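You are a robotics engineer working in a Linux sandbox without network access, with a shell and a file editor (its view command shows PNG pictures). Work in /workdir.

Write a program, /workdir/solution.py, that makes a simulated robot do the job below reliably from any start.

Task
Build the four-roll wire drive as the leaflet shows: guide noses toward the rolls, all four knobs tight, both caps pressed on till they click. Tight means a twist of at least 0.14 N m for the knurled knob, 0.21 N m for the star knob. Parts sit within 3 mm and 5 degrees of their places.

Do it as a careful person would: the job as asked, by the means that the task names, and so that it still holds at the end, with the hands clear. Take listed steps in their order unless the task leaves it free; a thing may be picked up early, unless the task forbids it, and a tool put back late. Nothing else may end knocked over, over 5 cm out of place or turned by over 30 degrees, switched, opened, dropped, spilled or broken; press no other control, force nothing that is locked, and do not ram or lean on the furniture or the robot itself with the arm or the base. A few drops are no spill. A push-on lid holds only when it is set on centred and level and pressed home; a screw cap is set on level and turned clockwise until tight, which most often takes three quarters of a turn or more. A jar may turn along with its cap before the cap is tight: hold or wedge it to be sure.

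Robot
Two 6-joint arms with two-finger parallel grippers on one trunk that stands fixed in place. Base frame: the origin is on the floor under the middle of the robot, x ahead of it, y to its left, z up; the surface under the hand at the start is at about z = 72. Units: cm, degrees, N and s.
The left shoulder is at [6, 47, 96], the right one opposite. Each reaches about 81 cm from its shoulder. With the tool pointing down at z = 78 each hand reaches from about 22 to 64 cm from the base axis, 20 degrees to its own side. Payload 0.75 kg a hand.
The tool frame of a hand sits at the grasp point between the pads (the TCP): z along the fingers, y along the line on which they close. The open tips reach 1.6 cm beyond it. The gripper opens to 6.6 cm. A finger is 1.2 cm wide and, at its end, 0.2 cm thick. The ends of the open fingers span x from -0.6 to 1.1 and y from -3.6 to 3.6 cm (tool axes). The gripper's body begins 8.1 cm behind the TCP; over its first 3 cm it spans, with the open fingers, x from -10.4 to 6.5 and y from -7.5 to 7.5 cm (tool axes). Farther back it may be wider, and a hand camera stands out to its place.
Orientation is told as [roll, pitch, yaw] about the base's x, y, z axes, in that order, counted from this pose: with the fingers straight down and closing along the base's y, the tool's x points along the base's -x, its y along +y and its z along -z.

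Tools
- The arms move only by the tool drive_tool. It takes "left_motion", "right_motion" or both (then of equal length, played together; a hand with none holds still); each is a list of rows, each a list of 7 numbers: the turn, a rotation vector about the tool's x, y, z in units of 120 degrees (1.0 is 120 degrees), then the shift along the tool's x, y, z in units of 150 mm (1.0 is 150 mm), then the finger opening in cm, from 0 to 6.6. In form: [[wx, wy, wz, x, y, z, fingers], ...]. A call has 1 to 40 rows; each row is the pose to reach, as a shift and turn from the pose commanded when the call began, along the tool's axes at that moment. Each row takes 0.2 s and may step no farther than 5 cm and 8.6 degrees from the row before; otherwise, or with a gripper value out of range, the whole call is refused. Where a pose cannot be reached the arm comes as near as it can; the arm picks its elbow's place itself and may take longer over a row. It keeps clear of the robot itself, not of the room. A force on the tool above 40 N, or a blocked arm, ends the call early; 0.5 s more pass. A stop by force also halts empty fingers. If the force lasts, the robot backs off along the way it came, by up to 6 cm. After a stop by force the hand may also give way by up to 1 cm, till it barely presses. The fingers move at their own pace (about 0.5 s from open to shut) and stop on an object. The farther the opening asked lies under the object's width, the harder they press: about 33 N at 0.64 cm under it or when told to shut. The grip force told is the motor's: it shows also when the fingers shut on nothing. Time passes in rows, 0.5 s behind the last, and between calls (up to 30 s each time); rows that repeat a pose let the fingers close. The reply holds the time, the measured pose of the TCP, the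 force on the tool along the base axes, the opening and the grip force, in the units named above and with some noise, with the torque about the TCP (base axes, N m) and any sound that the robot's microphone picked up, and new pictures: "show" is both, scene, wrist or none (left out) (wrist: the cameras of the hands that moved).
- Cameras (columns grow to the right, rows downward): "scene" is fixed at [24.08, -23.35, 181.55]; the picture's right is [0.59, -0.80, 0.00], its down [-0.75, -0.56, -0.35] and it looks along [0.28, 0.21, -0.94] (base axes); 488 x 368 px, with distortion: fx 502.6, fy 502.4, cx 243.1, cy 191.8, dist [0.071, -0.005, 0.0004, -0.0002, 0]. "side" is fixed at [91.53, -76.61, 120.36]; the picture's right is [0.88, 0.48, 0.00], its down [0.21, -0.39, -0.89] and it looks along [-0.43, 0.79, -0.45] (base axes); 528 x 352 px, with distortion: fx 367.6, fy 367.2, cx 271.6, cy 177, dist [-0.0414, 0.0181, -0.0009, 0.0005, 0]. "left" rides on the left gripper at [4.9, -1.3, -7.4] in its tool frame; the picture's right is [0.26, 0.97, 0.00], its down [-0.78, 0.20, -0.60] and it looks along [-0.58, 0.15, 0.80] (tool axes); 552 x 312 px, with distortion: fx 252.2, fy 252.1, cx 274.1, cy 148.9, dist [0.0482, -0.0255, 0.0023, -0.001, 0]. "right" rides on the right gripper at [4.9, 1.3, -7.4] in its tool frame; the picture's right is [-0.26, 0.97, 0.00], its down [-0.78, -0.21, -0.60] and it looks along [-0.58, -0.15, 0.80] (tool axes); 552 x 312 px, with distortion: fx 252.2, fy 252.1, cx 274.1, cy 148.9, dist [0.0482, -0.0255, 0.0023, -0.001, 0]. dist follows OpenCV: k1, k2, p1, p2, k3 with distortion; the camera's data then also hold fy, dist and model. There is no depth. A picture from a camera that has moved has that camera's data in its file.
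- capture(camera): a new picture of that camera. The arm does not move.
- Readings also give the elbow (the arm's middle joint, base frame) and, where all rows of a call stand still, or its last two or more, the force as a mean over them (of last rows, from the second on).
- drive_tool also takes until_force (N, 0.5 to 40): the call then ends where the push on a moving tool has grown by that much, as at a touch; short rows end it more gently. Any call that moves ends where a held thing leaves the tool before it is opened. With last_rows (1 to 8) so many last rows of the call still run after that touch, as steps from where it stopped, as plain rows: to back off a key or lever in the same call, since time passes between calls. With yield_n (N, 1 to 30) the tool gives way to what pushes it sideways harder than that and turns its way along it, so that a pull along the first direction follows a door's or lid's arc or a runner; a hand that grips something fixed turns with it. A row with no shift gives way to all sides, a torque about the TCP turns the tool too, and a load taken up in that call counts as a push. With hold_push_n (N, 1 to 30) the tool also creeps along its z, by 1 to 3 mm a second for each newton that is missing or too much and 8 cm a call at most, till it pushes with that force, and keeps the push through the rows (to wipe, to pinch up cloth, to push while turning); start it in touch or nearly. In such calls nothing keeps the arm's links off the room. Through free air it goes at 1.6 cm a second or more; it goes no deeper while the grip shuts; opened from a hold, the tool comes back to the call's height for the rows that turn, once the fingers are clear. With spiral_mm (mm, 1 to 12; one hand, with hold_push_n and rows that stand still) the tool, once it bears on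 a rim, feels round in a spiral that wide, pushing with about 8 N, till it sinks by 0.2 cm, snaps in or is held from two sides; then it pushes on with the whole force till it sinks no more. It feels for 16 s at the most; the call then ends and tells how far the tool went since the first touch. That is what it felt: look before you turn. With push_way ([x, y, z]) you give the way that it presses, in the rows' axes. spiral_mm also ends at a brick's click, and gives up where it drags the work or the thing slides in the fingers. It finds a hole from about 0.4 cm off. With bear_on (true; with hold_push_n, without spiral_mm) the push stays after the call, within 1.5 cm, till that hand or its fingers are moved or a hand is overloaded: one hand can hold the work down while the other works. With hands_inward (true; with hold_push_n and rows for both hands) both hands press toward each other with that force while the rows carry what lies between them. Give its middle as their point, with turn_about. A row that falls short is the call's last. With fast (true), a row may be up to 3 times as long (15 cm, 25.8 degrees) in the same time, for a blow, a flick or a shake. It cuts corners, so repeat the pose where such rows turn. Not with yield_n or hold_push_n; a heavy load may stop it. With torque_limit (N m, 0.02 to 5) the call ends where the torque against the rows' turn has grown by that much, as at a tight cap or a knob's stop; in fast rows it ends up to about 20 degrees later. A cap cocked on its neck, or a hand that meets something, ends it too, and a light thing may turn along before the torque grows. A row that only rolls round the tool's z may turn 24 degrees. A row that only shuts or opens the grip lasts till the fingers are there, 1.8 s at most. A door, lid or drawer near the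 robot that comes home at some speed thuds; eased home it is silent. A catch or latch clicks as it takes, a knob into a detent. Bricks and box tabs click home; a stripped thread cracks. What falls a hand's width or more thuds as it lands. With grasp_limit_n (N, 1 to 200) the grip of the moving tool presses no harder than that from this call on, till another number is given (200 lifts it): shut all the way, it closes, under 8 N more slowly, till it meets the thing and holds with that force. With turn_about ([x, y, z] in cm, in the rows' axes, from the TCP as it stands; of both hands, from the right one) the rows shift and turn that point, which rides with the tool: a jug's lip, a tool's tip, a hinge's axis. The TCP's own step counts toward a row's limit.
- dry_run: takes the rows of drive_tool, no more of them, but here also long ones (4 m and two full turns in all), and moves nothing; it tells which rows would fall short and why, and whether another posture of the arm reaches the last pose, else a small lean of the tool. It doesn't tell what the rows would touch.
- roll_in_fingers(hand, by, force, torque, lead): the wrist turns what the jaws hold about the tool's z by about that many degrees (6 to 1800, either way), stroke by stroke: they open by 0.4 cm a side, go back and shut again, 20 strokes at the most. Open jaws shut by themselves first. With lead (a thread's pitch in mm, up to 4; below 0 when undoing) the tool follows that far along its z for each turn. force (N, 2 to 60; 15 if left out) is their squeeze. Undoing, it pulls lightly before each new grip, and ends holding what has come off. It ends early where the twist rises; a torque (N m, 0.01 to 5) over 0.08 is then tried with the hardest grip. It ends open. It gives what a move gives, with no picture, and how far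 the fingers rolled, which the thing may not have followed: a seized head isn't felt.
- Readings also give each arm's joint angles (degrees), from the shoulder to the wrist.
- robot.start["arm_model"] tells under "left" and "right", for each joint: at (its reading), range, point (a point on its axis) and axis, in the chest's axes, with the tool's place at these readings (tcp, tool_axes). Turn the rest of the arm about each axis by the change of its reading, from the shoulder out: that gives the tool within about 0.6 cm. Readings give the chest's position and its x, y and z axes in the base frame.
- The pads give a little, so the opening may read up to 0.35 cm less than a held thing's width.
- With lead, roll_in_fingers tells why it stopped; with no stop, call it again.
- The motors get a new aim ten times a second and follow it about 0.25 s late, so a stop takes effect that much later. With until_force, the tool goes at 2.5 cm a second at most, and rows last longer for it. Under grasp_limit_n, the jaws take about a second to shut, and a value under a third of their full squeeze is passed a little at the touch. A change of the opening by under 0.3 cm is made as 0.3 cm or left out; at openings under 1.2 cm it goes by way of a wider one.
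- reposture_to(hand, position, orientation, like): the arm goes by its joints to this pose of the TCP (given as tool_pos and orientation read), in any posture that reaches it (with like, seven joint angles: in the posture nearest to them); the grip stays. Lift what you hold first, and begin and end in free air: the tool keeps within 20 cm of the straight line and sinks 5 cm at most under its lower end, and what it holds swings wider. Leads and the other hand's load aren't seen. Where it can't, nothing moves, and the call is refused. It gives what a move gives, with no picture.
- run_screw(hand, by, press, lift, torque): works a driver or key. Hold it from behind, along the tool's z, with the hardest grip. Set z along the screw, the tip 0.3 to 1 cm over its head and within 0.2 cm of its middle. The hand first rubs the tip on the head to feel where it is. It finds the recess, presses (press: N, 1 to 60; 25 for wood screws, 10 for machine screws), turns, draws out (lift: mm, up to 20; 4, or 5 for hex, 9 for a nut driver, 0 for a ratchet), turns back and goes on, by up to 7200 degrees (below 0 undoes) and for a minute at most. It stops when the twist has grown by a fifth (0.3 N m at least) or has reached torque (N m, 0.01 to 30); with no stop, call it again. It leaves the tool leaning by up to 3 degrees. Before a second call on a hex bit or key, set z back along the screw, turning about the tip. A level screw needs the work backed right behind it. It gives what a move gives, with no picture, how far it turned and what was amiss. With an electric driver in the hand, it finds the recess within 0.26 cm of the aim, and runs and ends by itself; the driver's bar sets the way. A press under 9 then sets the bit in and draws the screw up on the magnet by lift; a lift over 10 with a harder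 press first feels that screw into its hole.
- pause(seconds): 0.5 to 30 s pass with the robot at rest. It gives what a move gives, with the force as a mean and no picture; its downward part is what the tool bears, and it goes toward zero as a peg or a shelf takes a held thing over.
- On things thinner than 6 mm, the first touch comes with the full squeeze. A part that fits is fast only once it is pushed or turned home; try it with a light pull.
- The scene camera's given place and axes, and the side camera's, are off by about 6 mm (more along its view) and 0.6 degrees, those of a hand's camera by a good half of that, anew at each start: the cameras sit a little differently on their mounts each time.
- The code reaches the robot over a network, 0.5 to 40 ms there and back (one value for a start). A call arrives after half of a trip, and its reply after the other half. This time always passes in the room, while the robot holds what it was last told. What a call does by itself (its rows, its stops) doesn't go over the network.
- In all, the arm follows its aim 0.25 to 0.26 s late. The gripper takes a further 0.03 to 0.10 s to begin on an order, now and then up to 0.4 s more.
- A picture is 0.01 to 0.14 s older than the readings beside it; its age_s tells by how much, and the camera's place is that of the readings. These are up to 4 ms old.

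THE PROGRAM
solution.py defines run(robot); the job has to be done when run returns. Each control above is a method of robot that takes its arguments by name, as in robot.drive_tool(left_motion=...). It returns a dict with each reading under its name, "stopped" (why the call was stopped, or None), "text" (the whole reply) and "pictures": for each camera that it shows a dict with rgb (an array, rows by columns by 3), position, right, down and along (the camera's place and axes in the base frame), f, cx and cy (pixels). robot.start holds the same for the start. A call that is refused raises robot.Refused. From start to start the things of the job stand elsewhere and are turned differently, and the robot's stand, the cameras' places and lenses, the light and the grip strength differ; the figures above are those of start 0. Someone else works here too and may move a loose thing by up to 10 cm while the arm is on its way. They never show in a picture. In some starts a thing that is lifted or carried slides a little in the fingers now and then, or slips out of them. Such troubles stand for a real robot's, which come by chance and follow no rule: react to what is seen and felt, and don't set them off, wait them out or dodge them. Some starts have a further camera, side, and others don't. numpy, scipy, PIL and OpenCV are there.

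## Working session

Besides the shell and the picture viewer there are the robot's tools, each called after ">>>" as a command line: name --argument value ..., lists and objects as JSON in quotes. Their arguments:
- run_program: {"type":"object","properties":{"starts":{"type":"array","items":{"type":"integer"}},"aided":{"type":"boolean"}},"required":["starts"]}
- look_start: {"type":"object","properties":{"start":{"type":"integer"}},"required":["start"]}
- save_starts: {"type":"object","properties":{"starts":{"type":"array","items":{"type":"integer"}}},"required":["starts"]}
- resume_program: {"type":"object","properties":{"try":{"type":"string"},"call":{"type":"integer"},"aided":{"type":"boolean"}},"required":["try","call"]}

Start 0 reads:
time: 0.0
left_tool_pos: [27.34, 9.73, 106.02]
left_orientation: [1.0, 0.6, -0.2]
left_force: [0.1, -0.4, 0.1]
left_torque: [0.0, -0.02, 0.01]
left_width: 6.59
left_finger_force: 0.0
left_joint angles: [60.2, 14.9, 0.0, 70.3, 0.0, 96.0, 60.0]
left_elbow: [12.69, 35.31, 123.5]
right_tool_pos: [26.63, -11.21, 106.76]
right_orientation: [-1.0, 0.7, 0.2]
right_force: [-0.6, 0.0, 0.0]
right_torque: [-0.01, 0.0, 0.0]
right_width: 6.59
right_finger_force: 0.0
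right_joint angles: [60.0, 11.5, 0.0, 73.6, 0.1, 96.0, 59.7]
right_elbow: [11.9, -36.8, 124.2]
chest position: [0.0, -0.01, 95.99]
chest axes: [[1.0, 0.0, 0.0], [0.0, 1.0, 0.0], [0.0, 0.0, 1.0]]
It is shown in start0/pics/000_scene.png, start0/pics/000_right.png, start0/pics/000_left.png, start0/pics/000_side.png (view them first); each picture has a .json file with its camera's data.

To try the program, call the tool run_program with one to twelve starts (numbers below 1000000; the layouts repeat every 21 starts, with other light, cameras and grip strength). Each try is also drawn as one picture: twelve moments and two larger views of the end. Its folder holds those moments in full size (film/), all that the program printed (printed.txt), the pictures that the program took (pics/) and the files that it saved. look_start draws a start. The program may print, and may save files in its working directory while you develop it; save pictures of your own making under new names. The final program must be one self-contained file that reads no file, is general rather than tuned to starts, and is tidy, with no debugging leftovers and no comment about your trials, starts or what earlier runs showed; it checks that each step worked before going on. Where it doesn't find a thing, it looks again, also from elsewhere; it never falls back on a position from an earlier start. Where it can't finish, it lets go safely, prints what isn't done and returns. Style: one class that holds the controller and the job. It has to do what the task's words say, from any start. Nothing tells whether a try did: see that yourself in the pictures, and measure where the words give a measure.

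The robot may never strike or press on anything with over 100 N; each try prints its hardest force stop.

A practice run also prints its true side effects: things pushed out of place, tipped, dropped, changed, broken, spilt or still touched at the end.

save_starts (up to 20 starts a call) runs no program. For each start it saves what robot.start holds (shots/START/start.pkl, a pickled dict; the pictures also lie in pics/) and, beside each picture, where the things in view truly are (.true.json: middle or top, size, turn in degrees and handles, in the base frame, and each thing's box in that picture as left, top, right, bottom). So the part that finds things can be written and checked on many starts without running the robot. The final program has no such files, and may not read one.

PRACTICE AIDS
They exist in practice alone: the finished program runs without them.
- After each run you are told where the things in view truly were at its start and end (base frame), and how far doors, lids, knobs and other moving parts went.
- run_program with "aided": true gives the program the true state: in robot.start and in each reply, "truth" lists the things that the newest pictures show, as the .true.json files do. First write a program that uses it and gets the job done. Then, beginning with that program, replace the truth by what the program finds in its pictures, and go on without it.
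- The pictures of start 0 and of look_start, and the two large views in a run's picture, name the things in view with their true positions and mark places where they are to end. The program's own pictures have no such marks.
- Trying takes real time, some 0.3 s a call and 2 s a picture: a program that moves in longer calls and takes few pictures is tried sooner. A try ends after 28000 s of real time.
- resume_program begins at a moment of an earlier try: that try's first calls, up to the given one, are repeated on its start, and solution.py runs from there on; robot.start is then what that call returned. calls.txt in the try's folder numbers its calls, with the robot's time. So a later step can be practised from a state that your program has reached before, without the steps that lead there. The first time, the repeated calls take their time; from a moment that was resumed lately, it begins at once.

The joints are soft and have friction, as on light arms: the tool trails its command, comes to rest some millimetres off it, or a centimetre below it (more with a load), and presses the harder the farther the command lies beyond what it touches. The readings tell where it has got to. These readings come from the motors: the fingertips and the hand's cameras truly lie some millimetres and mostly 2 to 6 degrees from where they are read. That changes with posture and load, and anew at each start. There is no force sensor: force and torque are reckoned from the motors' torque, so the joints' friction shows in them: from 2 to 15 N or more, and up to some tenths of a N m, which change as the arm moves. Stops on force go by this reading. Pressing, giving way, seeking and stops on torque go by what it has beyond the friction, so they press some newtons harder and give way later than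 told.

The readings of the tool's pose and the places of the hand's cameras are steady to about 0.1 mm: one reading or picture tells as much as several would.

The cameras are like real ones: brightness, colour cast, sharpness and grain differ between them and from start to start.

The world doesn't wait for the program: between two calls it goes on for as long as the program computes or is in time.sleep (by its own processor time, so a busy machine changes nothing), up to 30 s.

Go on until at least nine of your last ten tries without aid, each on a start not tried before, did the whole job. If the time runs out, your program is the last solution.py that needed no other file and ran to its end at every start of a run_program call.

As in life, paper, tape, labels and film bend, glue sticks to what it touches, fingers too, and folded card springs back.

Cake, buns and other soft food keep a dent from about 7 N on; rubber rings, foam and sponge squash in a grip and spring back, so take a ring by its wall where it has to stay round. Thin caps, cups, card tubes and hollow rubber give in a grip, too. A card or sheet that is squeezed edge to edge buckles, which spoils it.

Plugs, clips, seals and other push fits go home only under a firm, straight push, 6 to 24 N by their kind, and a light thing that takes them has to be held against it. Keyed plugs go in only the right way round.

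```bash
cd /workdir; ls -laR . | head -100; nproc; free -g; python3 -c "import numpy, scipy, cv2, PIL; print(numpy.__version__, scipy.__version__, cv2.__version__, PIL.__version__)"; python3 --version
```

```text
.:
total 16
drwxr-xr-x  4 agent agent 4096 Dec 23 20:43 .
drwxr-xr-x 22 root  root  4096 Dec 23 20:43 ..
drwxr-xr-x  2 agent agent 4096 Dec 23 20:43 pics
drwxr-xr-x  3 agent agent 4096 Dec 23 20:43 start0

./pics:
total 8
drwxr-xr-x 2 agent agent 4096 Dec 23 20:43 .
drwxr-xr-x 4 agent agent 4096 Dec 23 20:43 ..

./start0:
total 12
drwxr-xr-x 3 agent agent 4096 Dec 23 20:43 .
drwxr-xr-x 4 agent agent 4096 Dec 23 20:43 ..
drwxr-xr-x 2 agent agent 4096 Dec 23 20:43 pics

./start0/pics:
total 944
drwxr-xr-x 2 agent agent   4096 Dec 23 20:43 .
drwxr-xr-x 3 agent agent   4096 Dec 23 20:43 ..
-rw-r--r-- 1 agent agent    272 Jan  1  1970 000_left.json
-rw-r--r-- 1 agent agent 227266 Jan  1  1970 000_left.png
-rw-r--r-- 1 agent agent    273 Jan  1  1970 000_right.json
-rw-r--r-- 1 agent agent 213472 Jan  1  1970 000_right.png
-rw-r--r-- 1 agent agent    274 Jan  1  1970 000_scene.json
-rw-r--r-- 1 agent agent 254720 Jan  1  1970 000_scene.png
-rw-r--r-- 1 agent agent    275 Jan  1  1970 000_side.json
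-rw-r--r-- 1 agent agent 235451 Jan  1  1970 000_side.png
2
               total        used        free      shared  buff/cache   available
Mem:               3           0           3           0           0           3
Swap:              0           0           0
2.3.5 1.16.1 4.12.0 12.3.0
Python 3.13.15
```

View /workdir/start0/pics/000_scene.png

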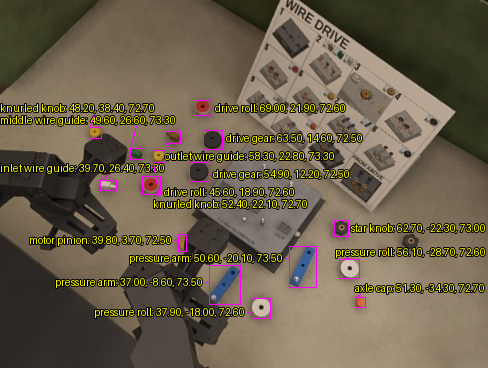

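View /workdir/start0/pics/000_right.png

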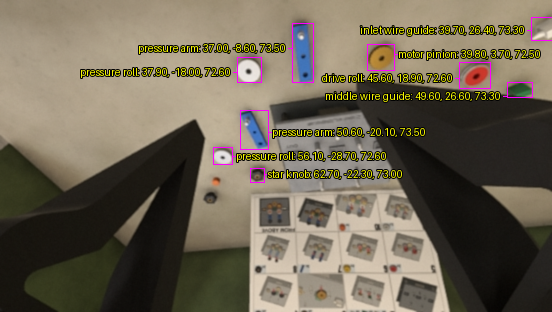

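View /workdir/start0/pics/000_left.png

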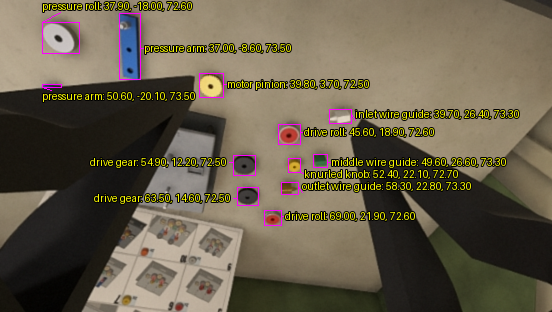

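View /workdir/start0/pics/000_side.png

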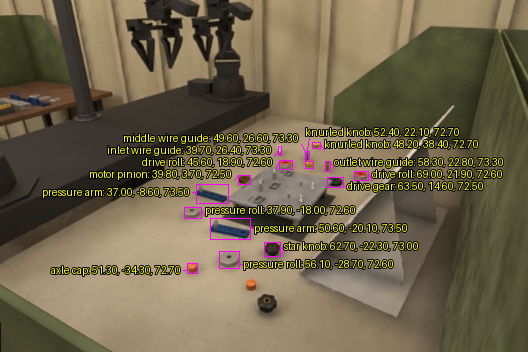

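>>> save_starts --starts '[0,1,2,3,4,5,6,7,8,9,10,11,12,13,14,15,16,17,18,19]'

```text
shots/0: start.pkl, pics/000_scene.true.json, pics/000_right.true.json, pics/000_left.true.json, pics/000_side.true.json
shots/1: start.pkl, pics/000_scene.true.json, pics/000_right.true.json, pics/000_left.true.json, pics/000_side.true.json
shots/2: start.pkl, pics/000_scene.true.json, pics/000_right.true.json, pics/000_left.true.json, pics/000_side.true.json
shots/3: start.pkl, pics/000_scene.true.json, pics/000_right.true.json, pics/000_left.true.json, pics/000_side.true.json
shots/4: start.pkl, pics/000_scene.true.json, pics/000_right.true.json, pics/000_left.true.json, pics/000_side.true.json
shots/5: start.pkl, pics/000_scene.true.json, pics/000_right.true.json, pics/000_left.true.json, pics/000_side.true.json
shots/6: start.pkl, pics/000_scene.true.json, pics/000_right.true.json, pics/000_left.true.json, pics/000_side.true.json
shots/7: start.pkl, pics/000_scene.true.json, pics/000_right.true.json, pics/000_left.true.json, pics/000_side.true.json
shots/8: start.pkl, pics/000_scene.true.json, pics/000_right.true.json, pics/000_left.true.json, pics/000_side.true.json
shots/9: start.pkl, pics/000_scene.true.json, pics/000_right.true.json, pics/000_left.true.json, pics/000_side.true.json
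shots/10: start.pkl, pics/000_scene.true.json, pics/000_right.true.json, pics/000_left.true.json, pics/000_side.true.json
shots/11: start.pkl, pics/000_scene.true.json, pics/000_right.true.json, pics/000_left.true.json, pics/000_side.true.json
shots/12: start.pkl, pics/000_scene.true.json, pics/000_right.true.json, pics/000_left.true.json, pics/000_side.true.json
shots/13: start.pkl, pics/000_scene.true.json, pics/000_right.true.json, pics/000_left.true.json, pics/000_side.true.json
shots/14: start.pkl, pics/000_scene.true.json, pics/000_right.true.json, pics/000_left.true.json, pics/000_side.true.json
shots/15: start.pkl, pics/000_scene.true.json, pics/000_right.true.json, pics/000_left.true.json, pics/000_side.true.json
shots/16: start.pkl, pics/000_scene.true.json, pics/000_right.true.json, pics/000_left.true.json, pics/000_side.true.json
shots/17: start.pkl, pics/000_scene.true.json, pics/000_right.true.json, pics/000_left.true.json, pics/000_side.true.json
shots/18: start.pkl, pics/000_scene.true.json, pics/000_right.true.json, pics/000_left.true.json, pics/000_side.true.json
shots/19: start.pkl, pics/000_scene.true.json, pics/000_right.true.json, pics/000_left.true.json, pics/000_side.true.json
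```

```bash
cd /workdir; cat start0/pics/*.json; echo; ls -R shots | head -40; pip list 2>/dev/null
```

```text
{"position": [22.56, 8.32, 113.39], "right": [-0.2531, 0.9672, 0.0195], "down": [0.7822, 0.1926, 0.5925], "along": [0.5694, 0.1653, -0.8053], "f": 252.2, "cx": 274.1, "cy": 148.9, "fy": 252.1, "dist": [0.0482, -0.0255, 0.0023, -0.001, 0], "model": "radial", "age_s": 0.04}{"position": [21.9, -9.9, 114.24], "right": [0.2512, 0.9678, -0.0201], "down": [0.7837, -0.1911, 0.591], "along": [0.5681, -0.1641, -0.8065], "f": 252.2, "cx": 274.1, "cy": 148.9, "fy": 252.1, "dist": [0.0482, -0.0255, 0.0023, -0.001, 0], "model": "radial", "age_s": 0.024}{"position": [24.08, -23.35, 181.55], "right": [0.5943, -0.8043, 0.0], "down": [-0.7537, -0.5569, -0.3491], "along": [0.2808, 0.2075, -0.9371], "f": 502.6, "cx": 243.1, "cy": 191.8, "fy": 502.4, "dist": [0.071, -0.005, 0.0004, -0.0002, 0], "model": "radial", "age_s": 0.031}{"position": [91.53, -76.61, 120.36], "right": [0.8792, 0.4764, 0.0], "down": [0.2135, -0.3941, -0.8939], "along": [-0.4259, 0.7859, -0.4482], "f": 367.6, "cx": 271.6, "cy": 177.0, "fy": 367.2, "dist": [-0.0414, 0.0181, -0.0009, 0.0005, 0], "model": "radial", "age_s": 0.023}
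shots:
0
1
10
11
12
13
14
15
16
17
18
19
2
3
4
5
6
7
8
9

shots/0:
pics
start.pkl

shots/0/pics:
000_left.json
000_left.png
000_left.true.json
000_right.json
000_right.png
000_right.true.json
000_scene.json
000_scene.png
000_scene.true.json
000_side.json
000_side.png
000_side.true.json
```

```bash
cd /workdir; python3 -c "
import pickle
d=pickle.load(open('shots/0/start.pkl','rb'))
for k,v in d.items():
    if k=='pictures':
        for c,p in v.items(): print(c,{a:(b if a!='rgb' else b.shape) for a,b in p.items()})
    else: print(k,repr(v))
"; cat shots/0/pics/000_scene.true.json; echo; cat shots/0/pics/000_side.true.json
```

```text
stopped None
text 'time: 0.0\nleft_tool_pos: [27.34, 9.73, 106.02]\nleft_orientation: [1.0, 0.6, -0.2]\nleft_force: [0.1, -0.4, 0.1]\nleft_torque: [0.0, -0.02, 0.01]\nleft_width: 6.59\nleft_finger_force: 0.0\nleft_joint angles: [60.2, 14.9, 0.0, 70.3, 0.0, 96.0, 60.0]\nleft_elbow: [12.69, 35.31, 123.5]\nright_tool_pos: [26.63, -11.21, 106.76]\nright_orientation: [-1.0, 0.7, 0.2]\nright_force: [-0.6, 0.0, 0.0]\nright_torque: [-0.01, 0.0, 0.0]\nright_width: 6.59\nright_finger_force: 0.0\nright_joint angles: [60.0, 11.5, 0.0, 73.6, 0.1, 96.0, 59.7]\nright_elbow: [11.9, -36.8, 124.2]\nchest position: [0.0, -0.01, 95.99]\nchest axes: [[1.0, 0.0, 0.0], [0.0, 1.0, 0.0], [0.0, 0.0, 1.0]]'
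time 0.0
left_tool_pos [27.34, 9.73, 106.02]
left_orientation [1.0, 0.6, -0.2]
left_force [0.1, -0.4, 0.1]
left_torque [0.0, -0.02, 0.01]
left_width 6.59
left_finger_force 0.0
left_joint angles [60.2, 14.9, 0.0, 70.3, 0.0, 96.0, 60.0]
left_elbow [12.69, 35.31, 123.5]
right_tool_pos [26.63, -11.21, 106.76]
right_orientation [-1.0, 0.7, 0.2]
right_force [-0.6, 0.0, 0.0]
right_torque [-0.01, 0.0, 0.0]
right_width 6.59
right_finger_force 0.0
right_joint angles [60.0, 11.5, 0.0, 73.6, 0.1, 96.0, 59.7]
right_elbow [11.9, -36.8, 124.2]
chest position [0.0, -0.01, 95.99]
chest axes [[1.0, 0.0, 0.0], [0.0, 1.0, 0.0], [0.0, 0.0, 1.0]]
scene {'position': array([ 24.08, -23.35, 181.55]), 'right': array([ 0.5943, -0.8043,  0.    ]), 'down': array([-0.7537, -0.5569, -0.3491]), 'along': array([ 0.2808,  0.2075, -0.9371]), 'f': 502.6, 'cx': 243.1, 'cy': 191.8, 'fy': 502.4, 'dist': array([ 0.071 , -0.005 ,  0.0004, -0.0002,  0.    ]), 'model': 'radial', 'age_s': 0.031, 'rgb': (368, 488, 3)}
right {'position': array([ 21.9 ,  -9.9 , 114.24]), 'right': array([ 0.2512,  0.9678, -0.0201]), 'down': array([ 0.7837, -0.1911,  0.591 ]), 'along': array([ 0.5681, -0.1641, -0.8065]), 'f': 252.2, 'cx': 274.1, 'cy': 148.9, 'fy': 252.1, 'dist': array([ 0.0482, -0.0255,  0.0023, -0.001 ,  0.    ]), 'model': 'radial', 'age_s': 0.024, 'rgb': (312, 552, 3)}
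left {'position': array([ 22.56,   8.32, 113.39]), 'right': array([-0.2531,  0.9672,  0.0195]), 'down': array([0.7822, 0.1926, 0.5925]), 'along': array([ 0.5694,  0.1653, -0.8053]), 'f': 252.2, 'cx': 274.1, 'cy': 148.9, 'fy': 252.1, 'dist': array([ 0.0482, -0.0255,  0.0023, -0.001 ,  0.    ]), 'model': 'radial', 'age_s': 0.04, 'rgb': (312, 552, 3)}
side {'position': array([ 91.53, -76.61, 120.36]), 'right': array([0.8792, 0.4764, 0.    ]), 'down': array([ 0.2135, -0.3941, -0.8939]), 'along': array([-0.4259,  0.7859, -0.4482]), 'f': 367.6, 'cx': 271.6, 'cy': 177.0, 'fy': 367.2, 'dist': array([-0.0414,  0.0181, -0.0009,  0.0005,  0.    ]), 'model': 'radial', 'age_s': 0.023, 'rgb': (352, 528, 3)}
arm_model {'left': {'at': [60.22, 14.9, 0.0, 70.25, 0.01, 96.05, 59.97], 'range': [[-175.0, 175.0], [-104.0, 70.0], [0.0, 0.0], [2.0, 178.0], [-175.0, 175.0], [-105.0, 126.0], [-175.0, 175.0]], 'point': [[6.0, 47.0, -4.8], [6.0, 47.0, 0.0], [6.0, 47.0, 0.0], [12.69, 35.31, 27.46], [22.59, 18.01, 29.15], [27.54, 9.36, 29.99], [27.43, 9.55, 19.52]], 'axis': [[0.0, 0.0, -1.0], [0.8679, 0.4967, 0.0], [0.0, 0.0, 0.0], [0.8679, 0.4967, 0.0], [-0.4949, 0.8648, -0.0845], [0.8679, 0.4967, -0.0002], [0.0106, -0.0181, 0.9998]], 'slides': [False, False, False, False, False, False, False], 'tcp': [27.33, 9.73, 10.02], 'tool_axes': [[-0.9999, 0.0035, 0.0099], [0.0037, 0.9998, 0.0181], [-0.0098, 0.0181, -0.9998]]}, 'right': {'at': [59.99, 11.52, 0.0, 73.64, 0.13, 96.04, 59.72], 'range': [[-175.0, 175.0], [-104.0, 70.0], [0.0, 0.0], [2.0, 178.0], [-175.0, 175.0], [-105.0, 126.0], [-175.0, 175.0]], 'point': [[6.0, -47.0, -4.81], [6.0, -47.0, 0.0], [6.0, -47.0, 0.0], [11.92, -36.76, 28.21], [21.88, -19.5, 29.89], [26.87, -10.87, 30.73], [26.74, -11.05, 20.26]], 'axis': [[0.0, 0.0, 1.0], [-0.8659, 0.5002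, 0.0], [0.0, 0.0, 0.0], [-0.8659, 0.5002, 0.0], [0.4984, 0.8629, 0.0843], [-0.866, 0.5, 0.0023], [-0.0125, -0.0171, -0.9998]], 'slides': [False, False, False, False, False, False, False], 'tcp': [26.63, -11.21, 10.76], 'tool_axes': [[-0.9999, -0.0041, 0.0117], [-0.0043, 0.9998, -0.0171], [-0.0117, -0.0171, -0.9998]]}}
{"time_s": 0.0, "things": [{"name": "motor pinion", "centre": [39.8, 3.7, 72.5], "size": [3.5, 3.5, 1.0], "yaw": -59.0, "tilt": 0, "foot_top_z": [72.0, 73.0], "box": [178, 234, 186, 251]}, {"name": "inlet wire guide", "centre": [39.7, 26.4, 73.3], "size": [3.5, 1.2, 2.6], "yaw": -64.0, "tilt": 0, "foot_top_z": [72.0, 74.6], "box": [100, 180, 116, 190]}, {"name": "middle wire guide", "centre": [49.6, 26.6, 73.3], "size": [2.2, 1.2, 2.6], "yaw": -71.0, "tilt": 0, "foot_top_z": [72.0, 74.6], "box": [130, 148, 143, 159]}, {"name": "outlet wire guide", "centre": [58.3, 22.8, 73.3], "size": [3.5, 1.2, 2.6], "yaw": -75.0, "tilt": 0, "foot_top_z": [72.0, 74.6], "box": [165, 131, 180, 143]}, {"name": "drive gear", "centre": [54.9, 12.2, 72.5], "size": [4.3, 4.3, 1.0], "yaw": -112.0, "tilt": 0, "foot_top_z": [72.0, 73.0], "box": [189, 162, 209, 181]}, {"name": "drive roll", "centre": [45.6, 18.9, 72.6], "size": [4.0, 4.0, 1.2], "yaw": -103.0, "tilt": 0, "foot_top_z": [72.0, 73.2], "box": [142, 176, 160, 194]}, {"name": "pressure arm", "centre": [37.0, -8.6, 73.5], "size": [2.2, 9.1, 3.0], "yaw": -90.0, "tilt": 0, "foot_top_z": [72.0, 75.0], "box": [209, 265, 240, 304]}, {"name": "pressure roll", "centre": [37.9, -18.0, 72.6], "size": [4.0, 4.0, 1.2], "yaw": -85.0, "tilt": 0, "foot_top_z": [72.0, 73.2], "box": [251, 298, 270, 318]}, {"name": "drive gear", "centre": [63.5, 14.6, 72.5], "size": [4.3, 4.3, 1.0], "yaw": -85.0, "tilt": 0, "foot_top_z": [72.0, 73.0], "box":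 [203, 130, 222, 149]}, {"name": "drive roll", "centre": [69.0, 21.9, 72.6], "size": [4.0, 4.0, 1.2], "yaw": -77.0, "tilt": 0, "foot_top_z": [72.0, 73.2], "box": [195, 100, 211, 115]}, {"name": "pressure arm", "centre": [50.6, -20.1, 73.5], "size": [2.2, 9.1, 3.0], "yaw": -81.0, "tilt": 0, "foot_top_z": [72.0, 75.0], "box": [289, 246, 316, 287]}, {"name": "pressure roll", "centre": [56.1, -28.7, 72.6], "size": [4.0, 4.0, 1.2], "yaw": -97.0, "tilt": 0, "foot_top_z": [72.0, 73.2], "box": [339, 259, 359, 278]}, {"name": "knurled knob", "centre": [52.4, 22.1, 72.7], "size": [2.6, 2.6, 1.4], "yaw": -87.0, "tilt": 0, "foot_top_z": [72.0, 73.4], "box": [153, 150, 165, 162]}, {"name": "star knob", "centre": [62.7, -22.3, 73.0], "size": [3.2, 3.2, 2.0], "yaw": -113.0, "tilt": 0, "foot_top_z": [72.0, 74.0], "box": [334, 220, 348, 236]}, {"name": "axle cap", "centre": [51.3, -34.3, 72.7], "size": [1.8, 1.8, 1.4], "yaw": -69.0, "tilt": 0, "foot_top_z": [72.0, 73.4], "box": [355, 297, 365, 307]}, {"name": "knurled knob", "centre": [48.2, 38.4, 72.7], "size": [2.6, 2.6, 1.4], "yaw": -73.0, "tilt": 0, "foot_top_z": [72.0, 73.4], "box": [89, 127, 101, 138]}]}
{"time_s": 0.0, "things": [{"name": "motor pinion", "centre": [39.8, 3.7, 72.5], "size": [3.5, 3.5, 1.0], "yaw": -59.0, "tilt": 0, "foot_top_z": [72.0, 73.0], "box": [238, 175, 250, 184]}, {"name": "inlet wire guide", "centre": [39.7, 26.4, 73.3], "size": [3.5, 1.2, 2.6], "yaw": -64.0, "tilt": 0, "foot_top_z": [72.0, 74.6], "box": [278, 146, 281, 155]}, {"name": "middle wire guide", "centre": [49.6, 26.6, 73.3], "size": [2.2, 1.2, 2.6], "yaw": -71.0, "tilt": 0, "foot_top_z": [72.0, 74.6], "box": [305, 151, 309, 161]}, {"name": "outlet wire guide", "centre": [58.3, 22.8, 73.3], "size": [3.5, 1.2, 2.6], "yaw": -75.0, "tilt": 0, "foot_top_z":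 [72.0, 74.6], "box": [325, 161, 330, 171]}, {"name": "drive gear", "centre": [54.9, 12.2, 72.5], "size": [4.3, 4.3, 1.0], "yaw": -112.0, "tilt": 0, "foot_top_z": [72.0, 73.0]}, {"name": "drive roll", "centre": [45.6, 18.9, 72.6], "size": [4.0, 4.0, 1.2], "yaw": -103.0, "tilt": 0, "foot_top_z": [72.0, 73.2], "box": [279, 160, 292, 169]}, {"name": "pressure arm", "centre": [37.0, -8.6, 73.5], "size": [2.2, 9.1, 3.0], "yaw": -90.0, "tilt": 0, "foot_top_z": [72.0, 75.0], "box": [196, 184, 228, 203]}, {"name": "pressure roll", "centre": [37.9, -18.0, 72.6], "size": [4.0, 4.0, 1.2], "yaw": -85.0, "tilt": 0, "foot_top_z": [72.0, 73.2], "box": [184, 207, 201, 218]}, {"name": "drive gear", "centre": [63.5, 14.6, 72.5], "size": [4.3, 4.3, 1.0], "yaw": -85.0, "tilt": 0, "foot_top_z": [72.0, 73.0], "box": [327, 177, 343, 187]}, {"name": "drive roll", "centre": [69.0, 21.9, 72.6], "size": [4.0, 4.0, 1.2], "yaw": -77.0, "tilt": 0, "foot_top_z": [72.0, 73.2], "box": [354, 171, 368, 180]}, {"name": "pressure arm", "centre": [50.6, -20.1, 73.5], "size": [2.2, 9.1, 3.0], "yaw": -81.0, "tilt": 0, "foot_top_z": [72.0, 75.0], "box": [210, 218, 250, 239]}, {"name": "pressure roll", "centre": [56.1, -28.7, 72.6], "size": [4.0, 4.0, 1.2], "yaw": -97.0, "tilt": 0, "foot_top_z": [72.0, 73.2], "box": [219, 251, 239, 268]}, {"name": "knurled knob", "centre": [52.4, 22.1, 72.7], "size": [2.6, 2.6, 1.4], "yaw": -87.0, "tilt": 0, "foot_top_z": [72.0, 73.4], "box": [305, 161, 313, 168]}, {"name": "star knob", "centre": [62.7, -22.3, 73.0], "size": [3.2, 3.2, 2.0], "yaw": -113.0, "tilt": 0, "foot_top_z": [72.0, 74.0], "box": [264, 242, 280, 256]}, {"name": "axle cap", "centre": [51.3, -34.3, 72.7], "size": [1.8, 1.8, 1.4], "yaw": -69.0, "tilt": 0, "foot_top_z": [72.0, 73.4], "box": [187, 263, 197, 273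]}, {"name": "knurled knob", "centre": [48.2, 38.4, 72.7], "size": [2.6, 2.6, 1.4], "yaw": -73.0, "tilt": 0, "foot_top_z": [72.0, 73.4], "box": [312, 142, 320, 148]}]}
```

>>> save_starts --starts '[20,21,22,23,24,25,26,27,28,29,30,31,32,33,34,35,36,37,38,39]'

```text
shots/20: start.pkl, pics/000_scene.true.json, pics/000_right.true.json, pics/000_left.true.json, pics/000_side.true.json
shots/21: start.pkl, pics/000_scene.true.json, pics/000_right.true.json, pics/000_left.true.json, pics/000_side.true.json
shots/22: start.pkl, pics/000_scene.true.json, pics/000_right.true.json, pics/000_left.true.json, pics/000_side.true.json
shots/23: start.pkl, pics/000_scene.true.json, pics/000_right.true.json, pics/000_left.true.json, pics/000_side.true.json
shots/24: start.pkl, pics/000_scene.true.json, pics/000_right.true.json, pics/000_left.true.json, pics/000_side.true.json
shots/25: start.pkl, pics/000_scene.true.json, pics/000_right.true.json, pics/000_left.true.json, pics/000_side.true.json
shots/26: start.pkl, pics/000_scene.true.json, pics/000_right.true.json, pics/000_left.true.json, pics/000_side.true.json
shots/27: start.pkl, pics/000_scene.true.json, pics/000_right.true.json, pics/000_left.true.json, pics/000_side.true.json
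shots/28: start.pkl, pics/000_scene.true.json, pics/000_right.true.json, pics/000_left.true.json, pics/000_side.true.json
shots/29: start.pkl, pics/000_scene.true.json, pics/000_right.true.json, pics/000_left.true.json, pics/000_side.true.json
shots/30: start.pkl, pics/000_scene.true.json, pics/000_right.true.json, pics/000_left.true.json, pics/000_side.true.json
shots/31: start.pkl, pics/000_scene.true.json, pics/000_right.true.json, pics/000_left.true.json, pics/000_side.true.json
shots/32: start.pkl, pics/000_scene.true.json, pics/000_right.true.json, pics/000_left.true.json, pics/000_side.true.json
shots/33: start.pkl, pics/000_scene.true.json, pics/000_right.true.json, pics/000_left.true.json, pics/000_side.true.json
shots/34: start.pkl, pics/000_scene.true.json, pics/000_right.true.json, pics/000_left.true.json, pics/000_side.true.json
shots/35: start.pkl, pics/000_scene.true.json, pics/000_right.true.json, pics/000_left.true.json, pics/000_side.true.json
shots/36: start.pkl, pics/000_scene.true.json, pics/000_right.true.json, pics/000_left.true.json, pics/000_side.true.json
shots/37: start.pkl, pics/000_scene.true.json, pics/000_right.true.json, pics/000_left.true.json, pics/000_side.true.json
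shots/38: start.pkl, pics/000_scene.true.json, pics/000_right.true.json, pics/000_left.true.json, pics/000_side.true.json
shots/39: start.pkl, pics/000_scene.true.json, pics/000_right.true.json, pics/000_left.true.json, pics/000_side.true.json
```

```bash
cd /workdir; mkdir -p tmp; python3 -c "
import cv2,numpy as np
im=cv2.imread('shots/0/pics/000_scene.png')
cv2.imwrite('tmp/a.png',cv2.resize(im,None,fx=3,fy=3,interpolation=cv2.INTER_CUBIC))
im=cv2.imread('shots/0/pics/000_right.png')
cv2.imwrite('tmp/b.png',cv2.resize(im[::-1,::-1],None,fx=3,fy=3,interpolation=cv2.INTER_CUBIC))
ims=[cv2.imread(f'shots/{i}/pics/000_scene.png') for i in range(21)]
for k in range(2):
  L=ims[k*12:k*12+12]
  L=[cv2.resize(i,(488,368)) for i in L]
  while len(L)<12: L.append(L[0]*0)
  cv2.imwrite(f'tmp/m{k}.png',np.vstack([np.hstack(L[r*4:r*4+4]) for r in range(3)]))
print([i.shape for i in ims])
"
```

```text
[(368, 488, 3), (368, 488, 3), (368, 488, 3), (368, 488, 3), (368, 488, 3), (368, 488, 3), (368, 488, 3), (368, 488, 3), (368, 488, 3), (368, 488, 3), (368, 488, 3), (368, 488, 3), (368, 488, 3), (368, 488, 3), (368, 488, 3), (368, 488, 3), (368, 488, 3), (368, 488, 3), (368, 488, 3), (368, 488, 3), (368, 488, 3)]
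```

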